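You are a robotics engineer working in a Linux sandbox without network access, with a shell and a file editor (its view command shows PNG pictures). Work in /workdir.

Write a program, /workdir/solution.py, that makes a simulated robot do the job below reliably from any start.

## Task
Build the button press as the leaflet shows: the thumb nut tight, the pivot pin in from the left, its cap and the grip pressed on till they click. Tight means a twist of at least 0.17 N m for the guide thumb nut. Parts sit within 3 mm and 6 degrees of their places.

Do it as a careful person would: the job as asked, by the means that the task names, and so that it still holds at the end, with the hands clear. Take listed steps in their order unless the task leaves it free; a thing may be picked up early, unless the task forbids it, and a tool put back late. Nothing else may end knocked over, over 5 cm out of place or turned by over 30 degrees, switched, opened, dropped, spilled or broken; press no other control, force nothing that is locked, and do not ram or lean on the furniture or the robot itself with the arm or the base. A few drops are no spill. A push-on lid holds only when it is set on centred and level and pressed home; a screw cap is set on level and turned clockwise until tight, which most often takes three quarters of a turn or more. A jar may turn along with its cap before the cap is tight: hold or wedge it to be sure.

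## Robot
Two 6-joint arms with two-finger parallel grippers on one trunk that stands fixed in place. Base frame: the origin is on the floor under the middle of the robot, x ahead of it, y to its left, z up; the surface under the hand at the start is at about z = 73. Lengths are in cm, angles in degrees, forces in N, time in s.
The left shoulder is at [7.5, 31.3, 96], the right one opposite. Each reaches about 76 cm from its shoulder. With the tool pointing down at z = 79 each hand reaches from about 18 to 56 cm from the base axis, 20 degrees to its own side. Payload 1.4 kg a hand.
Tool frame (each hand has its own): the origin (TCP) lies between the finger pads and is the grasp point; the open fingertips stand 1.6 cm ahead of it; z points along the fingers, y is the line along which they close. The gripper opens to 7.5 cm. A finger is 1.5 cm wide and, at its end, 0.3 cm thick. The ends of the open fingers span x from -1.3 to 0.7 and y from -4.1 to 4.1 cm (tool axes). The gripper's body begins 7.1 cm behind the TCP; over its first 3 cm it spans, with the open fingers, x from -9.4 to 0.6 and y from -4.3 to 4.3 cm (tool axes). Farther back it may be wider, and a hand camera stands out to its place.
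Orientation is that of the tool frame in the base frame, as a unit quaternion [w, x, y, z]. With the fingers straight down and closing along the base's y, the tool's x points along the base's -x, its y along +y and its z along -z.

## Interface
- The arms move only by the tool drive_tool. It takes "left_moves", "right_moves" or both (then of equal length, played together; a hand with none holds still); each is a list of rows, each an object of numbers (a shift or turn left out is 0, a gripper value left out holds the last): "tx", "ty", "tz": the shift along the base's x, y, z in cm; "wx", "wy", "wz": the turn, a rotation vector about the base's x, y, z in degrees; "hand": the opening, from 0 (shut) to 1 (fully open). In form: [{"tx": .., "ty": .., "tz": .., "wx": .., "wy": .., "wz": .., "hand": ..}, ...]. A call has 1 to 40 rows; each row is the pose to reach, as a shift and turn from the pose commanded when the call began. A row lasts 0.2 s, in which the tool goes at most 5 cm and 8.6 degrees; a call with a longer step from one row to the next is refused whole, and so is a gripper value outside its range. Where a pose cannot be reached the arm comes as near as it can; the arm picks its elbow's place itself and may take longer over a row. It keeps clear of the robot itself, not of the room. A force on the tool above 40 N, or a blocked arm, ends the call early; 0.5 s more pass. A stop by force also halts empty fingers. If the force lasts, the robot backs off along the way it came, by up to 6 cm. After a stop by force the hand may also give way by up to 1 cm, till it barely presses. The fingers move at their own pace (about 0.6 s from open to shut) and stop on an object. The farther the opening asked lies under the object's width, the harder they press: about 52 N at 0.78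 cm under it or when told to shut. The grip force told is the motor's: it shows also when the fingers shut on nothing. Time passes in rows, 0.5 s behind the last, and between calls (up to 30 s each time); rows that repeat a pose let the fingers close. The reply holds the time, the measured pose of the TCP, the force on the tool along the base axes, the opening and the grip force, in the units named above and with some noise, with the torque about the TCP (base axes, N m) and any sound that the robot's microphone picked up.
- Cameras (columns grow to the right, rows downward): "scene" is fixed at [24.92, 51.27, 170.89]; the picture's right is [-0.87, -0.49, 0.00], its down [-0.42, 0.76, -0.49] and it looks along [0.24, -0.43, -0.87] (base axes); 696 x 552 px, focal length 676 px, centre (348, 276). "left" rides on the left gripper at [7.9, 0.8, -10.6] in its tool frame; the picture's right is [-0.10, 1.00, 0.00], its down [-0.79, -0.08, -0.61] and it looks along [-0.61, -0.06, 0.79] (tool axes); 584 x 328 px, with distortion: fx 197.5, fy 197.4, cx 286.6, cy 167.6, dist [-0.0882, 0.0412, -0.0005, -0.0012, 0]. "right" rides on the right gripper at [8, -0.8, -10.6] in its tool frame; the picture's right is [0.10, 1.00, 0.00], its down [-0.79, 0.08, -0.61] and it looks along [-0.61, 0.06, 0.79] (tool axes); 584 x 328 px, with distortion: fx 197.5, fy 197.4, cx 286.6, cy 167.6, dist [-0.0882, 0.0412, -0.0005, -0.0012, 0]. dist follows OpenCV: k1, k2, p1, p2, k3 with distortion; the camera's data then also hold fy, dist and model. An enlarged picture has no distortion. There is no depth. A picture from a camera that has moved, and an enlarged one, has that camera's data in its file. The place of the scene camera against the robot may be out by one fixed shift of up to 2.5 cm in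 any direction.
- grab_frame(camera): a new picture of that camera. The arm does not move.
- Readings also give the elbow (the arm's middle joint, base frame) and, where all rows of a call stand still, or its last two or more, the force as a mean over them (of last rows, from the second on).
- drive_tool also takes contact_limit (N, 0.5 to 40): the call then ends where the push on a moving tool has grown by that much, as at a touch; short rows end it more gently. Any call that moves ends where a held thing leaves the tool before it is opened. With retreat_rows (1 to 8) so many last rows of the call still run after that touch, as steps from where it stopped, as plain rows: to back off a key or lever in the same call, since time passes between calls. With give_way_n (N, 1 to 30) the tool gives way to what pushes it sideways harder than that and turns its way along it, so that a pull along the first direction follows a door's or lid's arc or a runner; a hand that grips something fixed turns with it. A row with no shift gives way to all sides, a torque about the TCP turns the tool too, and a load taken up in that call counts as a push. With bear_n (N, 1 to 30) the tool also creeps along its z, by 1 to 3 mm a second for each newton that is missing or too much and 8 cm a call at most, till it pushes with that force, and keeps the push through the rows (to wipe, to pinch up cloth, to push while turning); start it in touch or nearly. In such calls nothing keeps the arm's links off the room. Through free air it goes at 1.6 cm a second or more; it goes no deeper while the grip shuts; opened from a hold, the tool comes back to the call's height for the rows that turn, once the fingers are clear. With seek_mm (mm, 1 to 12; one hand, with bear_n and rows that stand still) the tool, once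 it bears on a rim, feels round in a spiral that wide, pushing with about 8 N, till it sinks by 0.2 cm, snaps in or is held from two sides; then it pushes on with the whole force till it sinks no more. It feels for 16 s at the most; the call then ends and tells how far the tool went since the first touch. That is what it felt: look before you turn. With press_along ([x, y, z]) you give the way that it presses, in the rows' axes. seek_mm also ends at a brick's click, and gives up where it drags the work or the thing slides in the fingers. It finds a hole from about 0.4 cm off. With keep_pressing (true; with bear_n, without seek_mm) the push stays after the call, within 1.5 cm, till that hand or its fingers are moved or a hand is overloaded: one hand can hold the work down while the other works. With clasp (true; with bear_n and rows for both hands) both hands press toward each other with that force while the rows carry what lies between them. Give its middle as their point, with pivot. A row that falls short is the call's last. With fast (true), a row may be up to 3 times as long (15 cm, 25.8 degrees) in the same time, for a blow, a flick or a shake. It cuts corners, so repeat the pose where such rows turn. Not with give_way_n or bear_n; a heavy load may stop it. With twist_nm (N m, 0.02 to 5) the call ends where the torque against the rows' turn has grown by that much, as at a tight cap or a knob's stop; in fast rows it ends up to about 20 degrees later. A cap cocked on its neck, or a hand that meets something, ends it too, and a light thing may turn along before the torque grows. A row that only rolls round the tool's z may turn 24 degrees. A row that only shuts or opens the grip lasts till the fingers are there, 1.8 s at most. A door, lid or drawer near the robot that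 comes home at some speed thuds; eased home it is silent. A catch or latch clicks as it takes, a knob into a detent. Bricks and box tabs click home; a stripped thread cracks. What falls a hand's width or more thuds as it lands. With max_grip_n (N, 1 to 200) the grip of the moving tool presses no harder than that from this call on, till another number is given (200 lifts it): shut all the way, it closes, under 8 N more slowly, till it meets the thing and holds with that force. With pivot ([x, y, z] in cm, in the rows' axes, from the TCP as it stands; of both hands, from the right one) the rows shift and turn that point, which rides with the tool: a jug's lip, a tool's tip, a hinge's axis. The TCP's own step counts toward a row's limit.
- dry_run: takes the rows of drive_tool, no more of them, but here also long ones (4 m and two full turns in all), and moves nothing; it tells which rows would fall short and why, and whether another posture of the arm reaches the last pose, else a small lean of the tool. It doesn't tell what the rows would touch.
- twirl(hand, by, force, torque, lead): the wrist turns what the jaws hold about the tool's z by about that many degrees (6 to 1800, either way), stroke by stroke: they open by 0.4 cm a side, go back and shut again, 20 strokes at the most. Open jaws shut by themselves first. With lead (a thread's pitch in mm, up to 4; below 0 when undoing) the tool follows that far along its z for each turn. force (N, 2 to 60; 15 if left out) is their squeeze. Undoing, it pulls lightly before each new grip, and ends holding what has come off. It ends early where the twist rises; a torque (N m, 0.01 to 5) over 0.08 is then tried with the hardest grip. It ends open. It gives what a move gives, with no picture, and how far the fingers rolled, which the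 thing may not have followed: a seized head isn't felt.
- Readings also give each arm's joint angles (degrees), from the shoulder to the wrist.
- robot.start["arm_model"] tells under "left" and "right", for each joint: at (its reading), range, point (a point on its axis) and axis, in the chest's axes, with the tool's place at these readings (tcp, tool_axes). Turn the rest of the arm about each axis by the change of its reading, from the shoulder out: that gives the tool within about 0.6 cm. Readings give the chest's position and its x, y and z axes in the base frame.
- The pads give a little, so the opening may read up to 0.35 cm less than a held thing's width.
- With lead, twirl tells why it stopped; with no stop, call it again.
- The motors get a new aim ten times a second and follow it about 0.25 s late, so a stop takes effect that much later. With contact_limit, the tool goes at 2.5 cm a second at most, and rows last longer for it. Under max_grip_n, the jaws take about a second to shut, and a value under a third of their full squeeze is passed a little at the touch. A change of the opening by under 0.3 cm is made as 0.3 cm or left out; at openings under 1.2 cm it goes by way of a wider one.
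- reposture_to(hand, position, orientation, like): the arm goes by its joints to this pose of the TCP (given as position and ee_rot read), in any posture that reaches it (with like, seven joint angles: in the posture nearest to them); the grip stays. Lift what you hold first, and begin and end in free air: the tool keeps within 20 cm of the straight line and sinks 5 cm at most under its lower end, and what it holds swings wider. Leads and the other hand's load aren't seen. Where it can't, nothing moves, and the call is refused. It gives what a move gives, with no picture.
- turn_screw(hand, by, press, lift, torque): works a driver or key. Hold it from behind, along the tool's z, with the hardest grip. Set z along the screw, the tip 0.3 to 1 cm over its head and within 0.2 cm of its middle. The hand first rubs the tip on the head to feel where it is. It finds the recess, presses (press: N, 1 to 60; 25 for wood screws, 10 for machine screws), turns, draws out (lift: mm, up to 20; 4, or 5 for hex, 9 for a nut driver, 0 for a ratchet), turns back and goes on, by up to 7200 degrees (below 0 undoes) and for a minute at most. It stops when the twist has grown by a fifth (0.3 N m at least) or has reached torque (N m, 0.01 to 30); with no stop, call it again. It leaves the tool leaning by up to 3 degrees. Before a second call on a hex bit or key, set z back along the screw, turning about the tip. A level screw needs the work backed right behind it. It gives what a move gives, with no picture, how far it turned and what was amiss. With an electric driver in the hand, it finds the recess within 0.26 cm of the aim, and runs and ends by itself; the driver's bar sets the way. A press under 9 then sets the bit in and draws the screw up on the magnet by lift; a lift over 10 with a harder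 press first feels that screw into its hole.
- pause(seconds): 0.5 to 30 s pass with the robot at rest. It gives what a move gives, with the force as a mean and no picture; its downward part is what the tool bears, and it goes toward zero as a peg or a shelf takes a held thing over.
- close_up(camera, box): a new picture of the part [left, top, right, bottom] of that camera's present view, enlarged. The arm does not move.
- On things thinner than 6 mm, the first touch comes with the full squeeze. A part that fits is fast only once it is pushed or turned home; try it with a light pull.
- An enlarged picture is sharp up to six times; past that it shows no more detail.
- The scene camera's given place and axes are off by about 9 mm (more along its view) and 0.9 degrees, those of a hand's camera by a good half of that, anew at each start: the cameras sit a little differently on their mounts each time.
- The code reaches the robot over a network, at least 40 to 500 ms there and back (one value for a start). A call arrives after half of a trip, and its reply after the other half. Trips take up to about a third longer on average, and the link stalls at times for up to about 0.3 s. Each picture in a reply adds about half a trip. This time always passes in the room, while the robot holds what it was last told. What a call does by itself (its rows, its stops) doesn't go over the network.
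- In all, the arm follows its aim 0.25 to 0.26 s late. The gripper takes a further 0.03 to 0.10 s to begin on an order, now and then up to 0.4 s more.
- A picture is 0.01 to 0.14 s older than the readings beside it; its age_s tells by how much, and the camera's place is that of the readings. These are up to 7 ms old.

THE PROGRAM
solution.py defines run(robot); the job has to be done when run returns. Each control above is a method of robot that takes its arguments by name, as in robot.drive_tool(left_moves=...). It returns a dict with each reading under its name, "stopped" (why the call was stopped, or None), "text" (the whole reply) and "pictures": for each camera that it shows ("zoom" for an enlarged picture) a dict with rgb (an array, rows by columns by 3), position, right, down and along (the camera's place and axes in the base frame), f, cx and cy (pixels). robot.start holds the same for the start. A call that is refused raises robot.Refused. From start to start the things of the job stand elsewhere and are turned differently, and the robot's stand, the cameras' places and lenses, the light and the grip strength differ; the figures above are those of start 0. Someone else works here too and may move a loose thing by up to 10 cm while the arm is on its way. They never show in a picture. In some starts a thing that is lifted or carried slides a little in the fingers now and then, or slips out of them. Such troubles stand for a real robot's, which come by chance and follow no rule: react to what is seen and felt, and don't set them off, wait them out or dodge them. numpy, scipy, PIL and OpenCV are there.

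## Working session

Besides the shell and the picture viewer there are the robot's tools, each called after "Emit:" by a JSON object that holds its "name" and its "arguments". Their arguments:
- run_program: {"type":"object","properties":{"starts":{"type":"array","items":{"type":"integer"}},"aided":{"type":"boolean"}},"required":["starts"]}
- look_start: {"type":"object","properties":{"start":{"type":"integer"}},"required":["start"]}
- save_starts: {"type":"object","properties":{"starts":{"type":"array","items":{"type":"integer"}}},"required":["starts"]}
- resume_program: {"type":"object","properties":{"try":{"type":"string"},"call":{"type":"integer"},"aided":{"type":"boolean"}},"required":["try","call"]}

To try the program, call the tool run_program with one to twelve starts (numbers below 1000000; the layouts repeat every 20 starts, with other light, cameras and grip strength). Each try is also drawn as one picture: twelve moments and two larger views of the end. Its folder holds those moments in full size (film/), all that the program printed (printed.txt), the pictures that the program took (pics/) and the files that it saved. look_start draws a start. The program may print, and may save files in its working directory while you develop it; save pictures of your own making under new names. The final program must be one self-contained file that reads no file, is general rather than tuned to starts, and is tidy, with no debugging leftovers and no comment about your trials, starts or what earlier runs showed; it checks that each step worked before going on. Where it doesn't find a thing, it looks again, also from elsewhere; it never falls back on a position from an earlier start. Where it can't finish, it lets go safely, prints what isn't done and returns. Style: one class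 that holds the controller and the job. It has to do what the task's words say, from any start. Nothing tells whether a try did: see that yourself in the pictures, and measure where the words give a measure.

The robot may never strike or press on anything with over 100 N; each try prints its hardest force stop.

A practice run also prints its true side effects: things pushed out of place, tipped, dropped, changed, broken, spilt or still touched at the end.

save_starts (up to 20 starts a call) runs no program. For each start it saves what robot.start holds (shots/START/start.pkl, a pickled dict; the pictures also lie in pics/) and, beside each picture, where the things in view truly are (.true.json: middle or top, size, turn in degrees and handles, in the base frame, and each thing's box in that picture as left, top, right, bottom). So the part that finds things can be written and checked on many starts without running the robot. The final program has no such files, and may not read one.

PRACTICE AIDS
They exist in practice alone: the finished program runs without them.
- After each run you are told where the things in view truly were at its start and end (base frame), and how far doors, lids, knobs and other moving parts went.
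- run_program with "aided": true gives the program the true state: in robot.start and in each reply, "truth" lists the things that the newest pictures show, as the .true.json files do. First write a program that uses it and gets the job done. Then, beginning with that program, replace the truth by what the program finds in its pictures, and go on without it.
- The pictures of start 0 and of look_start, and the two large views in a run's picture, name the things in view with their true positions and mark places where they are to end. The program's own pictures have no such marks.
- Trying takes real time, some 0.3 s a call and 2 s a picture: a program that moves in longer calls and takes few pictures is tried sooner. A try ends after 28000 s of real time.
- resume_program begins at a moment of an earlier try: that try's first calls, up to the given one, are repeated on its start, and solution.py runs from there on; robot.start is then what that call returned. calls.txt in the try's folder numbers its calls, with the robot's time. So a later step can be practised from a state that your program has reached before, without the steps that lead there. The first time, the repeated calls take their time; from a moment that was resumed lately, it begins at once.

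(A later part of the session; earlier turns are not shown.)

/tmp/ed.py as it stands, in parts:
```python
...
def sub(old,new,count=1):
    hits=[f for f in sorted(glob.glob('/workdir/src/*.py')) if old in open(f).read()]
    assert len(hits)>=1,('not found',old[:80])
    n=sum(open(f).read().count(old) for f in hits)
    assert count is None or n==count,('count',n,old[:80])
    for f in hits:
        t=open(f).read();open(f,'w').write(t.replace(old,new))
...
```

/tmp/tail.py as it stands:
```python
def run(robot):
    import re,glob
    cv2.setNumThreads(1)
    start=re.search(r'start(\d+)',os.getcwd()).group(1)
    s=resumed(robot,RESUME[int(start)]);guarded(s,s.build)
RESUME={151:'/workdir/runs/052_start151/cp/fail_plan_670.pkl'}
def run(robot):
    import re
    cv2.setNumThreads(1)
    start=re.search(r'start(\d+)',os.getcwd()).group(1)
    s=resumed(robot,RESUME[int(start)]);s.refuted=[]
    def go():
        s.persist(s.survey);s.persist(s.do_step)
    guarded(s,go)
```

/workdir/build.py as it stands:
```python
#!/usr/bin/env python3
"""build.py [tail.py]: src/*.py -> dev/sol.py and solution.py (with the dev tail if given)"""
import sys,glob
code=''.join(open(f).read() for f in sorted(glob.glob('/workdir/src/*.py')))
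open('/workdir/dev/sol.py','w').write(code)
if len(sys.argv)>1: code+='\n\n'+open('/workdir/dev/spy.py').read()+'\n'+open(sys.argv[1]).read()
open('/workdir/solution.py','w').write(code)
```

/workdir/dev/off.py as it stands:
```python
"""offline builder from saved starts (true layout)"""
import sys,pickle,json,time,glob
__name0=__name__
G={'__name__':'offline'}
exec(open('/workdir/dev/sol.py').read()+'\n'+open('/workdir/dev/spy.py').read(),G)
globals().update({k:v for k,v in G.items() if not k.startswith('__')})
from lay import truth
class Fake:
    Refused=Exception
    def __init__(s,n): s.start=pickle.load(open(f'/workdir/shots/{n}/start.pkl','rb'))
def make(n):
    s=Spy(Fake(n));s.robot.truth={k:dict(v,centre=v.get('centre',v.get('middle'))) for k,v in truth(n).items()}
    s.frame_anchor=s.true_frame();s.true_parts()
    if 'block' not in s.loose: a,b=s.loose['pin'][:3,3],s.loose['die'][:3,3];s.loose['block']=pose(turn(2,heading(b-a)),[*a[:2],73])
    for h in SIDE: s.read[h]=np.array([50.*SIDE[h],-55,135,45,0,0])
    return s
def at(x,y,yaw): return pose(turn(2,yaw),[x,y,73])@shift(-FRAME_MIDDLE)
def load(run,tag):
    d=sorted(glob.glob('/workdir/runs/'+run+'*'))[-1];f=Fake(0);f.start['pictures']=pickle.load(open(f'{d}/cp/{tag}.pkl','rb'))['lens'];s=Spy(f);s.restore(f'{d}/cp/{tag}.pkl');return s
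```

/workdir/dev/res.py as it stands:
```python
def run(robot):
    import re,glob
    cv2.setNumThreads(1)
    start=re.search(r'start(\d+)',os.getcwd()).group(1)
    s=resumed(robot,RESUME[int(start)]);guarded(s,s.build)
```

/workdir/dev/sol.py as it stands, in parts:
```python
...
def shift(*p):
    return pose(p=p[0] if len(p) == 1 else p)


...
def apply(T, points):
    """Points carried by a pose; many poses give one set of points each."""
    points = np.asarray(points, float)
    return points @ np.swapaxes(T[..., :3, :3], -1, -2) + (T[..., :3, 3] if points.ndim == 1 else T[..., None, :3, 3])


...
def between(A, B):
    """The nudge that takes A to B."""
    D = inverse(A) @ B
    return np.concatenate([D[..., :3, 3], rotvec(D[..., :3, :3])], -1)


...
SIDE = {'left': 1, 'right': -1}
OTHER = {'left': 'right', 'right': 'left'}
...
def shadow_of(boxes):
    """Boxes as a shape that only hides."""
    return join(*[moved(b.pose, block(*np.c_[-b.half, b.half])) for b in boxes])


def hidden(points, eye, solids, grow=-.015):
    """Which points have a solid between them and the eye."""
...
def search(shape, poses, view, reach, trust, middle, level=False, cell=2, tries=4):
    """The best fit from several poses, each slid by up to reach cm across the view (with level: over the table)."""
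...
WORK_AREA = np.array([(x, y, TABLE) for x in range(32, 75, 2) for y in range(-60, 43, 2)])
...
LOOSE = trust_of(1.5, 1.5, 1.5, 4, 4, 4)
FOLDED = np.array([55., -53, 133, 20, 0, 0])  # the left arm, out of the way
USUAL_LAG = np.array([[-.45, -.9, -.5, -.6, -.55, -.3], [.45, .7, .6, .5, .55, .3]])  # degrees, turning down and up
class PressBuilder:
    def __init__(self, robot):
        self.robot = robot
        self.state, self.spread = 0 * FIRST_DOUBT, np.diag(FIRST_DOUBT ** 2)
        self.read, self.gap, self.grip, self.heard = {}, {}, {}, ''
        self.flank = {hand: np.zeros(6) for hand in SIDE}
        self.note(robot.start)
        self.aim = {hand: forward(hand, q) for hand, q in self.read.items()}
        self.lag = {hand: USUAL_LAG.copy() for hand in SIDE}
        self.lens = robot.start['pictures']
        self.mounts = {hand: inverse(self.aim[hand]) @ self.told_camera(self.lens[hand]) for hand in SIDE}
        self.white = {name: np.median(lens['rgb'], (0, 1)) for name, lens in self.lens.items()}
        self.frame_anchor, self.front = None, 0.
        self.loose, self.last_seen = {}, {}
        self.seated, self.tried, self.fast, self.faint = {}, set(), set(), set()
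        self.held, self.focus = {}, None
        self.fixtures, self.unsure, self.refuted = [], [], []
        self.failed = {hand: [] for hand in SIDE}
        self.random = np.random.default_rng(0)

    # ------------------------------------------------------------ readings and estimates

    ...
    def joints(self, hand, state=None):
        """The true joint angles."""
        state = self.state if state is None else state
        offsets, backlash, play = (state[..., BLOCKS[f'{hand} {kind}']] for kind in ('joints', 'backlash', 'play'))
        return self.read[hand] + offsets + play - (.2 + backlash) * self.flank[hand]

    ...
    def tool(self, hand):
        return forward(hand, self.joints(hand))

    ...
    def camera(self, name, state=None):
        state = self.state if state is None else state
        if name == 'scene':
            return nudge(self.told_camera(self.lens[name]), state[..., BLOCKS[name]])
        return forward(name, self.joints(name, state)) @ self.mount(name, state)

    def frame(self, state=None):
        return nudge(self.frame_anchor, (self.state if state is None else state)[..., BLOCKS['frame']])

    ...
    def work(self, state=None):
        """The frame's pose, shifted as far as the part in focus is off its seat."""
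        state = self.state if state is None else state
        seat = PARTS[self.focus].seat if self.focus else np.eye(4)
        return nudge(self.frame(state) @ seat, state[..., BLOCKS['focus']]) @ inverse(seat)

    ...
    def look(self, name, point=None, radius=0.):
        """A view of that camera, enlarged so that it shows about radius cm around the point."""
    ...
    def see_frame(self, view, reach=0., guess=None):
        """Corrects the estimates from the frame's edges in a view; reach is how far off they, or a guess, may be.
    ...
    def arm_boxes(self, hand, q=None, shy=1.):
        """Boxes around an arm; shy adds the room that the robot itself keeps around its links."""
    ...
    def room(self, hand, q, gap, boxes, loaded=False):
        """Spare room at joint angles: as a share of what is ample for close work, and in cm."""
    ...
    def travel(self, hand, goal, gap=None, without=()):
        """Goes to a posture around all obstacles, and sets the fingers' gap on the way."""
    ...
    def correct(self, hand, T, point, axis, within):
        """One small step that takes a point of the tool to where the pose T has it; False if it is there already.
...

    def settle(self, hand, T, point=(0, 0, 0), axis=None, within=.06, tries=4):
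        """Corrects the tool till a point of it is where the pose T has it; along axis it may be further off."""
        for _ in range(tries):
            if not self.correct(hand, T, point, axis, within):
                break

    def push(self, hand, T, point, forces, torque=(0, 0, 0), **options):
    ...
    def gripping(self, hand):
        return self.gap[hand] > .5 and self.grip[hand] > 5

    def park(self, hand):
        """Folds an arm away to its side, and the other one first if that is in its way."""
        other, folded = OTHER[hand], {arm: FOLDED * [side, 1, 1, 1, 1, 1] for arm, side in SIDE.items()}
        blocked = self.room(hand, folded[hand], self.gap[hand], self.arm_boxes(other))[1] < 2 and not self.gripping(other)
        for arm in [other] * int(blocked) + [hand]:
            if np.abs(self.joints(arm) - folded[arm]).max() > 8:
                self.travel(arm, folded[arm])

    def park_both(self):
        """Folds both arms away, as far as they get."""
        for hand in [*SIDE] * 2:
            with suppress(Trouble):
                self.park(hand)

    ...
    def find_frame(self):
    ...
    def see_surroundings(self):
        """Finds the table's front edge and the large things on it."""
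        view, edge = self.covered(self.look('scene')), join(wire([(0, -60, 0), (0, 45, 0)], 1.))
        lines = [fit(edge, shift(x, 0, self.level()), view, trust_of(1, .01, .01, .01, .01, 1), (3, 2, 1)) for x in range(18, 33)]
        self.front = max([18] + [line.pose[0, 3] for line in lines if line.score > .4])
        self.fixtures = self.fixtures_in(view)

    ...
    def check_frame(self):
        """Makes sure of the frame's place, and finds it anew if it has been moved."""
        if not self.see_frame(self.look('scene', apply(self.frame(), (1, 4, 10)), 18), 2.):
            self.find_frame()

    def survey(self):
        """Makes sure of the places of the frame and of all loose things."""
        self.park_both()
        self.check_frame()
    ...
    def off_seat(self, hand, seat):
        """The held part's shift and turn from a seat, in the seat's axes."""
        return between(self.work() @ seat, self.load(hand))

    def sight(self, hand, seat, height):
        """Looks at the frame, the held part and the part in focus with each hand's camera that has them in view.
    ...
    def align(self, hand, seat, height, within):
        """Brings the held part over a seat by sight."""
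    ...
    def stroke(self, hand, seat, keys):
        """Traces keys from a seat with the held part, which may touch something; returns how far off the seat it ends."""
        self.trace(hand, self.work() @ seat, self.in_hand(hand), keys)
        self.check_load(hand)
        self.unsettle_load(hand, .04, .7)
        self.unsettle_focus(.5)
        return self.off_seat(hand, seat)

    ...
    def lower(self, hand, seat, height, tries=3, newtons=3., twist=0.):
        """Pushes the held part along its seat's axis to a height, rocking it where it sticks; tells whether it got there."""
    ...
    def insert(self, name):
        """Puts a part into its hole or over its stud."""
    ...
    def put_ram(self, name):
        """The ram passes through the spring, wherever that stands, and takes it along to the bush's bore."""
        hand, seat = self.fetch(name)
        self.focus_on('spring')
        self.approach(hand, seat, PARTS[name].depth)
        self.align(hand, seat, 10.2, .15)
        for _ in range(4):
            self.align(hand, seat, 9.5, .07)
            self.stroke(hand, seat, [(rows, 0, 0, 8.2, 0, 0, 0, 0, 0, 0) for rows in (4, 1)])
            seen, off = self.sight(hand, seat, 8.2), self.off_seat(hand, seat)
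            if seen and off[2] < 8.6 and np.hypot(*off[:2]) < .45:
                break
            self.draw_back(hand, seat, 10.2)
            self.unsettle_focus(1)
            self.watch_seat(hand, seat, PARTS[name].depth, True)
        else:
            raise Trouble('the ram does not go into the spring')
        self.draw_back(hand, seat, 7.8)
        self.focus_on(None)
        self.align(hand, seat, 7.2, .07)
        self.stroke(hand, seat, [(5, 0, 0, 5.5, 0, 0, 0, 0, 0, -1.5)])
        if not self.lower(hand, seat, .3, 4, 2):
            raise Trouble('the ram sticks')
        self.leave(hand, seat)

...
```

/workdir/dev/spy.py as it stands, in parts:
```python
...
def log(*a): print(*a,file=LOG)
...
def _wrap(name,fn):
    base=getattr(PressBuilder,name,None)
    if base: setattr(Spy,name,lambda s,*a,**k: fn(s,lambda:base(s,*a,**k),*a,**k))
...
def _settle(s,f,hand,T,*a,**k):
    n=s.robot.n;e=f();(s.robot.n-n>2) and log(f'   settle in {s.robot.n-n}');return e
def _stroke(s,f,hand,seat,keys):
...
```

View /tmp/a.png

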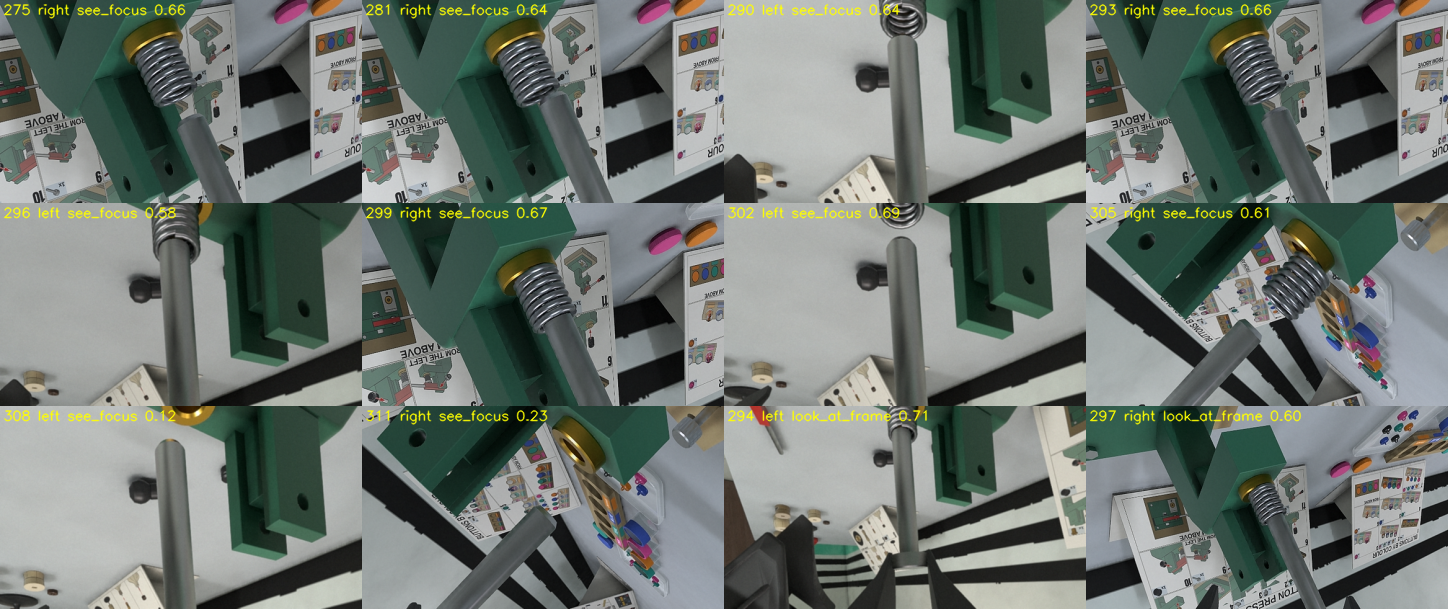

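```bash
cd /workdir; awk '/def off_seat/,0' src/f_parts.py
```

```text
    def off_seat(self, hand, seat):
        """The held part's shift and turn from a seat, in the seat's axes."""
        return between(self.work() @ seat, self.load(hand))

    def sight(self, hand, seat, height):
        """Looks at the frame, the held part and the part in focus with each hand's camera that has them in view.

        Tells whether all that should be seen was seen."""
        self.check_load(hand)
        point = apply(self.work() @ seat, (0, 0, height))
        radius = 7 + 5 * (self.held[hand][0] == 'lever') + max(distance(point, boxes_at(self.frame(), FRAME_BOXES)) - 2, 0)
        frames, parts, bases = [], [], []
        for camera in (hand, OTHER[hand]):
            ray = apply(inverse(self.camera(camera)), point)
            if camera == hand or np.abs(ray[:2]).max() < .8 * ray[2] < 30:
                frames.append(self.look_at_frame(camera, point, radius))
                if frames[-1] or camera == hand:
                    parts.append(self.see_held(hand, camera))
                if frames[-1] and self.focus:
                    bases.append(self.see_focus(camera, point, 4.5))
        if not any(frames):
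            raise Lost('the frame is not where it was')
        return all(any(seen) or False not in seen for seen in (parts, bases))

    def approach(self, hand, seat, height):
        """Carries the held part over its seat and has the other hand watch."""
        self.carry(hand, self.work() @ seat @ shift(0, 0, height + 1))
        self.watch_seat(hand, seat, height)

    def watch_seat(self, hand, seat, height, anew=False):
        rises = [.2, .6, 1.1, .8 + PARTS[self.held[hand][0]].hold[2] / 2] + [-1] * bool(self.focus)
        marks = apply(self.work() @ seat, np.outer(np.add(height, rises), Z))
        self.watch(hand, self.reach(hand, self.over_seat(hand, seat, 0))[0], marks[1], marks, anew)

    def align(self, hand, seat, height, within):
        """Brings the held part over a seat by sight."""
        name, misses = self.held[hand][0], 0
        for look in range(5):
            before = self.off_seat(hand, seat)
            if not self.sight(hand, seat, height):
                misses += 1
                if misses > 2 or self.gripping(OTHER[hand]):
                    raise Trouble(f'the {name} or its place is not seen')
                self.watch_seat(hand, seat, height, True)
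                continue
            off, T = self.off_seat(hand, seat), self.over_seat(hand, seat, height)
            q, spare = self.reach(hand, T)
            if spare < -1 or self.room(hand, q, self.gap[hand], boxes_at(self.frame(), FRAME_BOXES))[1] < -.8:
                raise Trouble(f'the {hand} hand cannot reach the place of the {name}')
            far = np.linalg.norm(off[:3] - height * Z) > .5 or np.linalg.norm(off[3:]) > 3
            if far:
                self.slide(hand, T, .5)
            self.settle(hand, T, self.in_hand(hand)[:3, 3], (self.work() @ seat)[:3, 2], within)
            if np.linalg.norm(off[:3] - before[:3]) < .25 and (look or not far):
                return

    def stroke(self, hand, seat, keys):
        """Traces keys from a seat with the held part, which may touch something; returns how far off the seat it ends."""
        self.trace(hand, self.work() @ seat, self.in_hand(hand), keys)
        self.check_load(hand)
        self.unsettle_load(hand, .04, .7)
        self.unsettle_focus(.5)
        return self.off_seat(hand, seat)

    def leanings(self, hand, seat, height):
        """Directions across the seat in which there is room to lean the held part, the surest first."""
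        name = self.held[hand][0]
        ahead = heading(inverse(self.in_hand(hand))[:3, 2])
        ways = turn(2, ahead + np.array([90, -90, 180, 135, -135, 0]))[..., 0]
        leans = np.c_[0 * ways + height * Z, np.cross(Z, ways) * ENTRY[name][1]]
        q, spare = self.reach(hand, nudge(self.work() @ seat, leans) @ inverse(self.in_hand(hand)))
        share = np.minimum(self.room(hand, q, self.gap[hand], self.obstacles(hand))[0], spare / 4)
        return ways[np.argsort(-np.minimum(share, .3), kind='stable')[:max(2, (share > 0).sum())]]

    def lean_in(self, hand, seat, mouth, way):
        """Leaning, the held part dips into its seat's mouth, is pushed against the wall and comes upright."""
        back, lean = ENTRY[self.held[hand][0]]
        keys = [(3, 1, .5, 1, 0, 0), (4, 1, 0, 1, 0, 3), (1, 1, 0, 1, 0, 4), (4, 0, -.1, 1, 1.8, 4),
                (1, 0, -.1, 1, 1.8, 4), (6, 0, -.1, -.2, 1, 4), (2, 0, -.2, 0, 0, 3)]
        self.stroke(hand, seat, [np.r_[rows, (mouth + height) * Z - way * back * behind, np.cross(Z, way) * lean * share,
                                       way * push - press * Z] for rows, behind, height, share, push, press in keys])

    def rub_in(self, hand, seat, mouth, reach):
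        """The held part is rubbed over its seat's mouth in all directions, and drops in as it passes."""
        ways = turn(2, self.random.uniform(0, 360) + 160 * np.arange(9))[:, :2, 0]
        keys = [np.r_[rows, out * way, mouth - .1, 0, 0, 0, .4 * way, -2] for way in ways for rows, out in ((1, 0), (3, reach))]
        middle = 2, 0, 0, mouth - .1, 0, 0, 0, 0, 0, -2
        self.stroke(hand, seat, [middle, *keys[1:], middle])

    def rock(self, hand, seat, newtons=4., twist=0.):
        """Wobbles the held part about its leading end while it is pushed along its seat's axis."""
        height = self.off_seat(hand, seat)[2] - .1
        keys = [np.r_[1, 0, 0, height, 2.5 * np.cos(a), 2.5 * np.sin(a), twist * np.sin(a / 2), 0, 0, -newtons]
                for a in np.arange(12) * np.pi / 3]
        return self.stroke(hand, seat, keys + [np.r_[2, 0, 0, height, 0, 0, 0, 0, 0, -newtons]])

    def enter(self, hand, seat, mouth, tries=9):
        """Feels the held part into its seat's mouth: upright at first, and leaning if that fails."""
        name = self.held[hand][0]
        deep = mouth - ENTERED.get(name, .4)
        for attempt in range(tries):
            self.align(hand, seat, mouth + .3, .06)
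            if attempt % 3 == 2:
                ways = self.leanings(hand, seat, mouth)
                self.lean_in(hand, seat, mouth, ways[attempt // 3 % len(ways)])
            else:
                self.rub_in(hand, seat, mouth, .3 + .12 * (attempt % 3))
            off = self.off_seat(hand, seat)
            for least in (-.2, .1, .2):
                if deep < off[2] < mouth - least and np.hypot(*off[:2]) < .6:
                    off = self.rock(hand, seat, twist=3 * (name == 'guide'))
            if off[2] <= deep and np.hypot(*off[:2]) < .45:
                return
            self.slide(hand, self.over_seat(hand, seat @ shift(off[:3] * [1, 1, 0]), mouth + .7), .4, free=False)
            if attempt % 3 == 2 and not self.gripping(OTHER[hand]):
                self.watch_seat(hand, seat, mouth, True)
        raise Trouble(f'the {name} does not go in')

    def lower(self, hand, seat, height, tries=3, newtons=3., twist=0.):
        """Pushes the held part along its seat's axis to a height, rocking it where it sticks; tells whether it got there."""
        off, stuck = self.off_seat(hand, seat), 0
        while off[2] > height + .15 and stuck < tries:
            before, goal = off[2], max(height, off[2] - .9)
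            off = self.stroke(hand, seat, [np.r_[rows, off[:2] * .5, goal, 0, 0, 0, 0, 0, -newtons] for rows in (3, 1)])
            if off[2] > max(goal + .15, before - .3):
                stuck += 1
                off = self.rock(hand, seat, newtons + stuck, twist) if stuck < tries else off
        return off[2] < height + .3

    def lay(self, hand, seat, within, newtons):
        """Lays the held part on its seat; if it drifts aside as it comes down, it is lifted and aimed against that."""
        aim = np.zeros(2)
        for attempt in range(5):
            if attempt:
                self.slide(hand, self.over_seat(hand, seat, .5), .4, free=False)
            self.align(hand, seat, .3, .06)
            off = self.stroke(hand, seat, [(rows, *aim, -.1, 0, 0, 0, 0, 0, -newtons) for rows in (3, 2)])
            if np.hypot(*off[:2]) < within + .02 * attempt and off[2] < .3:
                return
            aim -= .5 * np.clip(off[:2], -.3, .3)

    # ------------------------------------------------------------ pressing a part home with both hands

    def strength(self, hand, q, way):
        """The force with which a hand can push that way before its aim leads it too far."""
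        lead = give(hand, q, PINCH, 30 * way)
        return 30 * MOST_LEAD / np.abs(lead).max() if self.spare_angle(hand, q + lead) > -1 else 0.

    def grasp_worth(self, hand, grasps, gap, without, way=None, enough=20):
        """For tool poses in the frame's axes: how well the hand gets there and pushes that way; 0 where it can't."""
        q, spare = self.reach(hand, np.array([self.frame() @ grasps @ shift(0, 0, -back) for back in (0, 2.5)]))
        able, worth = np.flatnonzero((spare.min(0) > 3) & (np.abs(q[0, :, 4]) < 72)), np.zeros(len(grasps))
        for i, room in zip(able, self.room(hand, q[:, able], gap, self.obstacles(hand, without))[0].min(0) if len(able) else ()):
            if room > -.1:
                force = enough if way is None else min(self.strength(hand, q[0, i], way), enough)
                worth[i] = force + 6 * min(room, 1) + min(spare[:, i].min(), 12) / 4 + self.random.random()
        return worth * .9 ** self.dislike(hand, self.frame() @ grasps)

    @staticmethod
    def best_of(worths, grasps):
        hand = max(worths, key=lambda hand: worths[hand].max())
        if worths[hand].max() < 12:
            raise Trouble('no hand can take hold of the press')
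        return hand, grasps[worths[hand].argmax()]

    def go_over(self, hand, grasp, gap, back, alone=True):
        """Brings a hand to back cm short of a tool pose in the frame's axes, and looks at the frame from there."""
        q = self.reach(hand, self.frame() @ grasp @ shift(0, 0, -back))[0]
        if alone:
            self.clear_of(hand, q)
        self.travel(hand, q, gap)
        if not self.look_at_frame(hand, apply(self.frame() @ grasp, PINCH), 10, .5):
            self.check_frame()

    def close_on(self, hand, grasp, width, squeeze=200):
        self.slide(hand, self.frame() @ grasp, .7)
        self.settle(hand, self.frame() @ grasp, PINCH, within=.1)
        self.set_gap(hand, 0, max_grip_n=squeeze)
        if abs(self.gap[hand] - width) > .5:
            raise Trouble(f'the {hand} hand did not get hold')

    def brace(self, hand, name, way, enough):
        """Closes a hand on a seated part, in a posture from which it can push that way."""
        part = PARTS[name]
        grasps = part.seat @ GRASPS[name].reshape(-1, 4, 4)
        grasp = self.best_of({hand: self.grasp_worth(hand, grasps, part.width + 1.2, [name], way, enough)}, grasps)[1]
        self.go_over(hand, grasp, part.width + 1.4, 2.5, False)
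        self.close_on(hand, grasp, part.width)

    def press(self, hand, way, helper, counter, share, levels):
        """One hand pushes ever harder, and the other with a share of that the counter way, till it snaps."""
        starts = {arm: self.tool(arm) for arm in SIDE}
        most = self.strength(helper, self.joints(helper), counter)
        for level in levels:
            forces = level * np.array([.2, .45, .7, .9, 1, 1, 1, .75, .5, .25, 0, 0])
            holds = np.clip(share(np.maximum(forces, np.roll(forces, -1) * (forces > 0))), 0, most)
            self.drive({hand: self.pushing(hand, starts[hand], PINCH, np.outer(forces, way)),
                        helper: self.pushing(helper, starts[helper], PINCH, np.outer(holds, counter))})
            if self.snapped() or max(np.linalg.norm((self.tool(arm) - starts[arm])[:3, 3]) for arm in SIDE) > 2.5:
                break

    def snapped(self):
        return 'snap' in self.heard or 'click' in self.heard
```

```bash
cd /workdir; python - <<'E'
import glob,re
for f in sorted(glob.glob('runs/0[56]*/log.txt')):
    if int(f[5:8])<52: continue
    L=open(f).read().split('\n');last=None;out=[]
    for i,l in enumerate(L):
        m=re.search(r'focus spring True \S+ \[\s*(\S+)\s+(\S+)',l)
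        if m: last=(float(m[1]),float(m[2]))
        m=re.search(r'put_ram \[(.*?)\] -> \[(.*?)\]',l)
        if m:
            a=[float(x) for x in m[1].split()];b=[float(x) for x in m[2].split()]
            if a[2]>9:
                nxt=[re.search(r'focus spring True \S+ \[\s*(\S+)\s+(\S+)',x) for x in L[i:i+8]];nxt=[n for n in nxt if n]
                out.append(f'spr {last} from {a} to {b[:3]} spr {(nxt[-1][1],nxt[-1][2]) if nxt else None}')
    for o in out: print(f[5:17],o)
E
grep -n "'spring'\|'ram'\|'bush'\|spring=\|ram=\|bush=" src/c_things.py
```

```text
052_start110 spr (0.1, 0.02) from [-0.02, 0.03, 9.52] to [0.15, -0.09, 8.4] spr ('0.19', '-0.05')
052_start124 spr (0.04, -0.12) from [-0.06, 0.04, 9.53] to [0.08, 0.05, 8.12] spr ('0.01', '-0.17')
052_start126 spr (-0.0, 0.0) from [-0.08, -0.05, 9.43] to [-0.13, 0.02, 8.21] spr ('-0.', '-0.09')
052_start142 spr (-0.06, 0.01) from [-0.08, -0.21, 9.39] to [0.04, -0.0, 7.98] spr ('-0.06', '-0.08')
052_start143 spr (0.0, 0.08) from [0.04, 0.01, 9.58] to [0.13, 0.04, 8.42] spr ('-0.02', '0.04')
052_start145 spr (-0.08, 0.03) from [-0.14, -0.02, 9.48] to [0.1, 0.0, 8.53] spr ('-0.12', '0.04')
052_start147 spr (0.01, -0.18) from [-0.01, -0.15, 9.65] to [-0.02, -0.15, 8.15] spr ('-0.02', '-0.43')
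052_start149 spr (0.08, -0.06) from [-0.01, -0.01, 9.42] to [0.0, 0.05, 8.14] spr ('0.2', '-0.16')
052_start154 spr (0.03, -0.12) from [-0.04, -0.04, 9.46] to [-0.14, -0.14, 8.13] spr ('0.08', '-0.34')
052_start157 spr (0.14, 0.06) from [0.02, 0.33, 9.23] to [0.11, -0.3, 8.06] spr ('0.31', '0.03')
052_start159 spr (-0.04, 0.09) from [-0.09, 0.12, 9.51] to [0.1, -0.11, 8.29] spr ('-0.03', '0.08')
054_start151 spr (-0.21, -0.04) from [-0.11, -0.0, 9.53] to [-0.03, -0.05, 8.23] spr ('-0.3', '-0.02')
055_start145 spr (-0.07, 0.04) from [0.0, -0.01, 9.58] to [0.03, -0.26, 8.2] spr ('-0.16', '-0.06')
055_start160 spr (0.04, -0.07) from [0.47, 0.35, 9.8] to [1.28, 0.74, 9.12] spr ('0.11', '-0.03')
055_start160 spr (0.15, 0.01) from [0.51, 0.32, 9.75] to [0.79, 0.43, 9.06] spr ('0.1', '-0.04')
055_start160 spr (0.13, -0.03) from [0.54, 0.37, 9.8] to [0.75, 0.49, 9.09] spr ('0.14', '-0.02')
055_start160 spr (0.12, -0.04) from [0.51, 0.48, 9.86] to [0.71, 0.45, 9.1] spr ('0.12', '-0.04')
055_start160 spr (-0.08, 0.05) from [0.9, 0.57, 10.47] to [1.41, 0.72, 9.38] spr ('-0.11', '0.07')
055_start160 spr (-0.0, 0.05) from [0.77, 0.57, 10.27] to [1.14, 0.5, 9.14] spr ('0.14', '-0.06')
055_start160 spr (0.06, 0.08) from [0.83, 0.52, 10.32] to [0.81, 0.55, 9.06] spr ('0.17', '-0.03')
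055_start160 spr (0.18, -0.16) from [0.74, 0.57, 10.32] to [0.81, 0.65, 9.09] spr ('0.16', '-0.05')
055_start160 spr (0.19, -0.02) from [0.01, 0.05, 9.44] to [-0.21, -0.45, 9.07] spr ('0.37', '0.06')
055_start160 spr (0.28, 0.02) from [-0.06, 0.05, 9.38] to [0.0, 0.17, 8.42] spr ('0.23', '-0.17')
055_start161 spr (0.34, -0.07) from [-0.03, -0.03, 9.5] to [-0.22, 0.06, 8.15] spr ('0.27', '-0.18')
055_start163 spr (0.07, 0.08) from [-0.05, 0.03, 9.56] to [0.01, 0.0, 8.35] spr ('0.07', '0.07')
055_start164 spr (-0.01, -0.09) from [-0.06, 0.16, 9.32] to [-0.38, -0.08, 7.76] spr ('-0.19', '-0.52')
055_start166 spr (0.06, 0.03) from [0.04, 0.06, 9.47] to [-0.16, 0.04, 8.24] spr ('0.09', '-0.1')
055_start171 spr (-0.04, -0.08) from [-0.06, -0.04, 9.47] to [0.06, -0.09, 8.17] spr ('-0.03', '-0.23')
055_start172 spr (-0.12, -0.02) from [0.06, -0.01, 9.47] to [-0.1, -0.11, 8.2] spr ('-0.22', '-0.1')
055_start173 spr (0.03, -0.07) from [0.11, 0.08, 9.41] to [-0.07, 0.12, 7.91] spr ('0.07', '-0.11')
055_start175 spr (0.15, 0.01) from [0.02, 0.01, 9.51] to [-0.04, -0.02, 8.38] spr ('0.21', '-0.13')
055_start176 spr (0.14, -0.01) from [-0.11, 0.09, 9.65] to [-0.02, 0.05, 8.55] spr ('0.05', '-0.06')
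055_start176 spr (-0.23, -0.32) from [0.07, -0.0, 9.63] to [-0.11, -0.0, 8.44] spr ('-0.38', '-0.43')
059_start160 spr (-0.06, -0.08) from [-0.13, 0.11, 9.37] to [0.1, -0.07, 8.33] spr ('-0.03', '-0.24')
059_start164 spr (-0.03, -0.03) from [0.05, -0.06, 9.25] to [0.21, 0.1, 8.31] spr ('-0.04', '-0.02')
059_start168 spr (-0.02, -0.06) from [0.24, 0.0, 10.0] to [-0.08, -0.12, 8.13] spr ('-0.04', '-0.21')
059_start181 spr (0.09, -0.07) from [-0.11, 0.07, 9.87] to [-0.12, -0.06, 8.44] spr ('0.09', '-0.28')
059_start181 spr (-0.14, -0.58) from [-0.22, -0.19, 9.48] to [0.37, -0.17, 9.08] spr ('-0.09', '-0.53')
059_start181 spr (-0.12, -0.56) from [-0.15, -0.08, 9.53] to [0.05, -0.12, 8.35] spr ('0.', '-0.65')
059_start182 spr (0.02, -0.04) from [-0.07, 0.05, 9.6] to [-0.01, 0.05, 8.24] spr ('-0.', '-0.1')
059_start183 spr (0.02, 0.03) from [-0.1, -0.07, 9.49] to [0.01, 0.07, 7.75] spr ('-0.02', '0.05')
059_start185 spr (-0.05, -0.09) from [-0.02, -0.01, 9.43] to [0.25, -0.13, 9.01] spr ('-0.06', '-0.09')
059_start185 spr (0.0, -0.09) from [0.04, -0.1, 9.68] to [0.2, -0.14, 8.65] spr ('0.02', '-0.19')
059_start186 spr (-0.03, 0.01) from [-0.08, -0.09, 9.35] to [0.02, 0.01, 8.24] spr ('-0.05', '-0.02')
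059_start189 spr (-0.01, -0.07) from [-0.01, 0.04, 9.57] to [0.1, 0.02, 8.16] spr ('-0.02', '-0.05')
059_start193 spr (-0.22, -0.35) from [-0.01, 0.04, 9.51] to [0.09, -0.06, 8.35] spr ('-0.33', '-0.43')
059_start194 spr (-0.0, 0.03) from [0.15, -0.08, 9.59] to [0.01, -0.03, 8.37] spr ('0.02', '0.01')
060_start181 spr (0.12, -0.17) from [-0.13, 0.12, 9.47] to [0.01, -0.13, 8.27] spr ('0.24', '-0.36')
060_start187 spr (0.06, -0.1) from [0.04, -0.03, 9.54] to [-0.11, -0.01, 7.88] spr ('-0.12', '-0.05')
060_start195 spr (0.21, -0.32) from [-0.1, 0.08, 9.59] to [-0.24, -0.16, 8.8] spr ('0.13', '-0.61')
060_start197 spr (0.12, -0.15) from [-0.02, 0.12, 9.53] to [0.16, -0.02, 8.43] spr ('0.08', '-0.2')
060_start198 spr (-0.11, 0.0) from [-0.13, -0.2, 9.51] to [-0.02, 0.32, 7.92] spr ('-0.45', '0.07')
060_start199 spr (0.08, -0.1) from [-0.1, 0.03, 9.29] to [0.02, -0.13, 8.32] spr ('0.1', '-0.12')
060_start210 spr (0.04, -0.13) from [0.04, -0.0, 9.49] to [-0.09, -0.05, 8.11] spr ('0.08', '-0.18')
060_start211 spr (-0.08, -0.13) from [0.0, 0.01, 9.62] to [0.07, -0.03, 8.37] spr ('0.06', '-0.05')
060_start212 spr (0.17, -0.05) from [0.04, -0.12, 9.49] to [-0.24, -0.05, 8.13] spr ('0.07', '-0.36')
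68:    'bush': turned_part([(.9, 0), (.99, .1), (.99, 2.88), (1.4, 2.88), (1.4, 3.51), (1.325, 3.6)], [(.85, 3.61), (.75, -.01)],
70:    'spring': Part(coil(.97, .26, [0, .55, 6.45, 7], [.11, .13, 2.27, 2.29]), [post(1.1, (0, 2.4))],
72:    'ram': turned_part([(.54, 0), (.695, .2), (.695, 9), (1.3, 9), (1.3, 9.88), (1.2, 10)], [],
108:RELEASE = dict(bush=.9, nut=1.6)  # height over the seat at which the fingers open
109:SQUEEZE = dict(spring=10)
110:WEIGHT = dict(die=.65, guide=1.6, nut=.4, bush=.5, spring=.1, ram=1.45, lever=2.7, pin=.5, cap=.1, grip=.4)  # N
111:ENTRY = dict(die=(.2, 10), guide=(.1, -6), nut=(.1, -8), bush=(.3, 10), pin=(.12, 10),
116:         'spring': (.4, .4, .05, .3, .3, .01), 'grip': (.3, .1, .5, 1.5, 2, .01),
118:VAGUE = {'spring': (.02, .02, .4), 'pinned lever': (.02, .5, .02)}  # coils and a rod look much the same when slid along
119:SEATED_BELOW, SEATED_WITHIN = dict(nut=.9, cap=.42, grip=1.), dict(spring=.55, lever=.2, grip=1.)  # cm, if not the usual
122:MEETS = dict(ram='spring', pin='lever', cap='pin')  # a part that is put on may push this one away, or else sets it right
129:STEPS = 'die', 'guide', 'nut', 'bush', 'spring', 'ram', 'lever', 'pin', 'cap', 'grip'
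133:ALIKE = 'nut', 'bush', 'spring', 'cap'  # small and round, so that one may be taken for another from afar
135:TINT = dict(block='yellow', bush='yellow', nut='yellow', lever='red', cap='black', grip='black')  # all others are grey
261:        points = corners_of(part.boxes) if name == 'spring' else contour(part.shape, 999 * np.eye(3)[axis])[:, :3]
266:    if name in ('lever', 'spring'):  # these are the same when turned over
274:SAFE_RESTS = dict(RESTS, ram=RESTS['ram'][1::-1])  # for setting a part down, the best first
```

```bash
cd /workdir; python - <<'E'
import sys
sys.path.insert(0,'/workdir/dev')
from ed import *
sub('''        other, folded = OTHER[hand], {arm: FOLDED * [side, 1, 1, 1, 1, 1] for arm, side in SIDE.items()}
        blocked = self.room(hand, folded[hand], self.gap[hand], self.arm_boxes(other))[1] < 2 and not self.gripping(other)
        for arm in [other] * int(blocked) + [hand]:
            if np.abs(self.joints(arm) - folded[arm]).max() > 8:
                self.travel(arm, folded[arm])
''','''        other = OTHER[hand]
        blocked = self.room(hand, self.folded[hand], self.gap[hand], self.arm_boxes(other))[1] < 2 and not self.gripping(other)
        for arm in [other] * int(blocked) + [hand]:
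            if np.abs(self.joints(arm) - self.folded[arm]).max() > 8:
                self.travel(arm, self.folded[arm])
''')
sub('''    def park(self, hand):
''','''    def out_of_sight(self, hand):
        """The folded posture in which an arm hides the least from the scene camera."""
        points, eye = np.r_[WORK_AREA[::4] + Z, WORK_AREA[::8] + 20 * Z], self.camera('scene')[:3, 3]
        choices = [np.r_[swing * SIDE[hand], FOLDED] for swing in (55, 70, 85, 100)]
        shares = [hidden(points, eye, shadow_of(self.arm_boxes(hand, q, 0))['solids'], .5).mean() for q in choices]
        return choices[np.argmin(shares + .02 * np.arange(4))]

    def park(self, hand):
''')
sub('''FOLDED = np.array([55., -53, 133, 20, 0, 0])  # the left arm, out of the way''','''FOLDED = -53., 133, 20, 0, 0  # all joints but the first of an arm that is out of the way''')
sub('''        self.failed = {hand: [] for hand in SIDE}
        self.random = np.random.default_rng(0)
''','''        self.failed = {hand: [] for hand in SIDE}
        self.folded = {hand: self.out_of_sight(hand) for hand in SIDE}
        self.random = np.random.default_rng(0)
''')
sub('''        self.find_frame()
        self.see_surroundings()
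        before''','''        self.find_frame()
        self.park_both()
        self.see_frame(self.look('scene', apply(self.frame(), (1, 4, 10)), 20), 6.)
        self.see_surroundings()
        before''')
sub('''            self.align(hand, seat, 9.5, .07)
            self.stroke(hand, seat, [(rows, 0, 0, 8.2, 0, 0, 0, 0, 0, 0) for rows in (4, 1)])
            seen, off = self.sight(hand, seat, 8.2), self.off_seat(hand, seat)
''','''            self.align(hand, seat, 9.5, .07)
            inward = np.clip(between(self.work() @ seat, self.frame() @ seat)[:2], -.3, .3)
            keys = (3, .3, 8.8, 0), (3, 1, 8.3, .5), (1, 1, 8.3, .5)
            off = self.stroke(hand, seat, [(rows, *share * inward, z, 0, 0, 0, 0, 0, -press) for rows, share, z, press in keys])
            if 8.5 < off[2] < 8.9 and np.hypot(*off[:2]) < .6:
                self.lower(hand, seat @ shift(*inward, 0), 8.2, 2, 1.)
            seen, off = self.sight(hand, seat, 8.2), self.off_seat(hand, seat)
''')
sub('''            if seen and off[2] < 8.6 and np.hypot(*off[:2]) < .45:''','''            if seen and off[2] < 8.7 and np.hypot(*off[:2]) < .45:''')
E
cat dev/ed.py | head -30; cat res.sh; cat dev/full.py; cat /tmp/t_one.py
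cat > dev/t_.py <<'E'
from off import *
s=make(0)
for f in sorted(glob.glob('/workdir/runs/0[56]*/pics/000_scene.json')):
    j=json.load(open(f)); s.lens['scene'].update(j)
    print(f[14:26],np.round(j['position']),[s.out_of_sight(h)[0] for h in SIDE])
E
python build.py dev/full.py; cd dev; python t_.py | grep -v "55.0), np.float64(-55"
```

```text
import re,glob
def sub(old,new,count=1):
    hits=[f for f in sorted(glob.glob('/workdir/src/*.py')) if old in open(f).read()]
    assert len(hits)>=1,('not found',old[:80])
    n=sum(open(f).read().count(old) for f in hits)
    assert count is None or n==count,('count',n,old[:80])
    for f in hits:
        t=open(f).read();open(f,'w').write(t.replace(old,new))
def method(name,new):
    """replace a method (or remove it if new is empty)"""
    for f in sorted(glob.glob('/workdir/src/*.py')):
        t=open(f).read();m=re.search(r'^(    @staticmethod\n)?    def '+name+r'\(.*?(?=^    (?:def |@|# -----)|^def |^class |\Z)',t,re.S|re.M)
        if m:
            tail=m.group(0)[len(m.group(0).rstrip('\n')):]
            open(f,'w').write(t[:m.start()]+(new.strip('\n')+tail if new else '')+t[m.end():]);return
    raise AssertionError(name)
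def after(name,new):
    for f in sorted(glob.glob('/workdir/src/*.py')):
        t=open(f).read();m=re.search(r'^    def '+name+r'\(.*?(?=^    (?:def |@|# -----)|^def |^class |\Z)',t,re.S|re.M)
        if m:
            body=m.group(0).rstrip('\n');tail=m.group(0)[len(body):]
            open(f,'w').write(t[:m.start()]+body+'\n\n'+new.strip('\n')+tail+t[m.end():]);return
    raise AssertionError(name)
#!/bin/bash
# res.sh RUN TAG : build a resume solution
cd /workdir; s=${1##*start}; (cat dev/res.py; echo "RESUME={$s:'/workdir/runs/$1/cp/$2.pkl'}"; [ -n "$3" ] && cat $3) > /tmp/tail.py; python build.py /tmp/tail.py; grep "CHECKPOINT $2 " runs/$1/log.txt
def run(robot):
    cv2.setNumThreads(1);s=Spy(robot);guarded(s,s.build)
def run(robot):
    import re
    cv2.setNumThreads(1)
    start=re.search(r'start(\d+)',os.getcwd()).group(1)
    s=resumed(robot,RESUME[int(start)]);s.refuted=[]
    def go():
        s.persist(s.survey);s.persist(s.do_step)
    guarded(s,go)
051_start128 [ -0.  88. 170.] [np.float64(85.0), np.float64(-55.0)]
052_start157 [  7.  46. 164.] [np.float64(70.0), np.float64(-55.0)]
055_start168 [-21. -70. 175.] [np.float64(55.0), np.float64(-100.0)]
055_start173 [-22.  79. 224.] [np.float64(85.0), np.float64(-55.0)]
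059_start168 [-21. -70. 175.] [np.float64(55.0), np.float64(-100.0)]
059_start185 [  1. -98. 168.] [np.float64(55.0), np.float64(-85.0)]
059_start186 [  6. -88. 122.] [np.float64(55.0), np.float64(-85.0)]
059_start193 [  3.  76. 115.] [np.float64(100.0), np.float64(-55.0)]
059_start194 [ 19. -92. 158.] [np.float64(55.0), np.float64(-70.0)]
060_start196 [ 11.  74. 122.] [np.float64(100.0), np.float64(-55.0)]
060_start198 [ 15. -99. 170.] [np.float64(55.0), np.float64(-70.0)]
```

```bash
cd /workdir; ./res.sh 060_start195 spring /tmp/t_one.py
```

```text
[#519 t=1212 real=1789 cpu=182] CHECKPOINT spring call 519
```

Emit:
{"name": "resume_program", "arguments": {"try": "060_start195", "call": 519, "aided": true}}

```text
start 195: the program ran to its end; ended at 1346 s after 99 calls; force stops 0; side effects: none; picture: runs/061_start195/film.png
truly, at the start (base frame, cm): press frame middle [52.6, -16.3, 85.1], turned -79.0 degrees; lower die middle [45.0, 1.7, 76.4], turned -114.0 degrees; guide bush middle [45.9, 20.4, 74.8], turned -98.0 degrees; return spring middle [60.1, 26.6, 74.2], turned 177.0 degrees; press ram middle [58.4, 13.9, 78.0], turned -147.0 degrees; press lever middle [34.6, -44.0, 74.0], turned 17.0 degrees; pivot pin middle [47.3, 6.7, 77.0], turned -114.0 degrees; edge guide middle [44.2, -37.2, 74.1], turned 140.0 degrees; pivot cap middle [66.5, -33.7, 73.8], turned 165.0 degrees; lever grip middle [58.5, -42.4, 74.4], turned 90.0 degrees; guide thumb nut middle [53.4, -33.8, 73.9], turned 26.0 degrees; pink coat button middle [61.2, 43.2, 74.2], turned 146.0 degrees; blue coat button middle [61.3, 47.5, 74.2], turned -82.0 degrees; die block middle [47.3, 6.7, 74.6], turned -114.0 degrees; black coat button middle [65.5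, 43.1, 74.2], turned 12.0 degrees; teal coat button middle [65.3, 47.4, 74.2], turned -28.0 degrees
truly, at the end (base frame, cm): press frame middle [47.5, -14.6, 85.1], turned -85.0 degrees; lower die middle [43.1, -13.3, 78.9], turned 12.0 degrees; guide bush middle [43.0, -13.2, 89.5], turned -124.0 degrees; return spring middle [43.0, -13.2, 92.5], turned 127.0 degrees; press ram middle [43.0, -13.2, 89.7], turned -176.0 degrees; press lever middle [34.6, -44.0, 74.0], turned 17.0 degrees; pivot pin middle [47.2, 6.5, 77.0], turned -114.0 degrees; edge guide middle [43.6, -19.5, 79.8], turned -85.0 degrees; pivot cap middle [66.5, -33.7, 73.8], turned 165.0 degrees; lever grip middle [58.5, -42.4, 74.4], turned 90.0 degrees; guide thumb nut middle [43.6, -19.8, 80.2], turned 54.0 degrees; die block middle [47.2, 6.5, 74.6], turned -114.0 degrees
```

```bash
cd /workdir; grep -n "focus\|put_ram\|lower\|rock\|settle" runs/061_start195/log.txt | cut -c1-170
```

```text
12:   settle in 3
14:   settle in 3
19:   v13 left focus spring True 0.69 [ 0.14 -0.32  0.    0.01  0.01 -0.  ]
22:   v16 right focus spring True 0.65 [ 0.21 -0.27 -0.    0.02 -0.01 -0.  ]
25:   v19 left focus spring True 0.63 [ 0.21 -0.28 -0.    0.02 -0.02 -0.  ]
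28:   v22 right focus spring True 0.66 [ 0.22 -0.28 -0.    0.02 -0.01 -0.  ]
31:   v25 left focus spring True 0.63 [ 0.22 -0.29 -0.    0.02 -0.02 -0.  ]
34:   v28 right focus spring True 0.66 [ 0.23 -0.29 -0.    0.01 -0.02 -0.  ]
37:   v31 left focus spring True 0.52 [ 0.23 -0.29 -0.   -0.   -0.03 -0.  ]
40:   v34 right focus spring True 0.67 [ 0.23 -0.29 -0.   -0.   -0.03 -0.  ]
41:   settle in 4
42:   #577 put_ram [-0.09  0.12  8.95] -> [ 0.01  0.31  7.74 -0.04  0.67  0.07] lag [-0.4 -0.8 -0.7 -0.7] [0.8 1.2 0.3 0.1]
45:   v37 left focus spring True 0.60 [ 0.16 -0.27 -0.   -0.01 -0.03 -0.  ]
48:   v40 right focus spring True 0.72 [ 0.07 -0.32 -0.01 -0.   -0.04 -0.  ]
53:   settle in 4
58:   settle in 4
59:   #602 put_ram [0.03 0.01 7.14] -> [ 0.13  0.1   5.86  0.23 -0.78 -0.01] lag [-0.5 -1.3 -0.8 -0.9] [ 0.7  1.   0.4 -0.2]
60:   #603 lower [0.13 0.1  5.86] -> [0.11 0.1  4.02 0.24 0.59 0.21] lag [-0.5 -1.3 -0.8 -0.9] [ 0.7  1.   0.4 -0.2]
61:   #604 lower [0.11 0.1  4.02] -> [0.02 0.05 2.55 0.21 0.39 0.14] lag [-0.5 -1.3 -0.8 -0.9] [ 0.7  1.   0.4 -0.2]
62:   #605 lower [0.02 0.05 2.55] -> [ 0.07  0.01  1.56  0.03 -0.07  0.11] lag [-0.5 -1.3 -0.8 -0.9] [ 0.7  1.   0.4 -0.2]
63:   #606 lower [0.07 0.01 1.56] -> [ 0.04  0.02  0.03  0.2   0.13 -0.05] lag [-0.5 -1.3 -0.8 -0.9] [ 0.7  1.   0.4 -0.2]
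64:[#606 t=1326 real=129 cpu=20] lower ['left'] True
71:   v54 left focus ram True 0.62 [ 0.02 -0.02  0.13  0.22 -0.43 -0.  ]
```

```bash
cd /workdir; grep -n "self.settle(" src/*.py; python - <<'E'
import sys
sys.path.insert(0,'/workdir/dev')
from ed import *
sub('''    def settle(self, hand, T, point=(0, 0, 0), axis=None, within=.06, tries=4):
        """Corrects the tool till a point of it is where the pose T has it; along axis it may be further off."""
        for _ in range(tries):
            if not self.correct(hand, T, point, axis, within):
                break
''','''    def settle(self, hand, T, point=(0, 0, 0), axis=None, within=.06):
        """Corrects the tool till a point of it is where the pose T has it; along axis it may be further off."""
        for slack in (1, 1, 1, 1.4, 1.8, 2.3, 3):
            if not self.correct(hand, T, point, axis, within * slack):
                break
''')
t=open('dev/spy.py').read()
t=t.replace("""    n=s.robot.n;e=f();(s.robot.n-n>2) and log(f'   settle in {s.robot.n-n}');return e""","""    n=s.robot.n;s.errs=[];e=f();p=a[0] if a else (0,0,0);s.errs.append(apply(s.tool(hand),p)-apply(T,p));(s.robot.n-n>2) and log(f'   settle in {s.robot.n-n}',np.linalg.norm(s.errs,axis=1));return e
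def _correct(s,f,hand,T,p,*a):
    s.errs.append(apply(s.tool(hand),p)-apply(T,p));return f()
_wrap('correct',_correct)""")
open('dev/spy.py','w').write(t)
E
grep -n "tries=" src/*.py | grep settle
```

```text
src/f_parts.py:201:            self.settle(hand, T @ shift(0, 0, -back), (0, 0, 1), within=.25 if back else .12, tries=3)
src/f_parts.py:443:            self.settle(hand, T, self.in_hand(hand)[:3, 3], (self.work() @ seat)[:3, 2], within)
src/f_parts.py:567:        self.settle(hand, self.frame() @ grasp, PINCH, within=.1)
src/g_haul.py:90:        self.settle(hand, self.frame() @ grasp, within=.2)
src/h_job.py:141:        self.settle(hand, self.frame() @ start, finger[:3, 3], within=.12)
src/f_parts.py:201:            self.settle(hand, T @ shift(0, 0, -back), (0, 0, 1), within=.25 if back else .12, tries=3)
```

```bash
cd /workdir; sed -i 's/within=.25 if back else .12, tries=3)/within=.25 if back else .12)/' src/f_parts.py; python build.py dev/full.py; cp -r src /tmp/src_062
```

```text
(no output)
```

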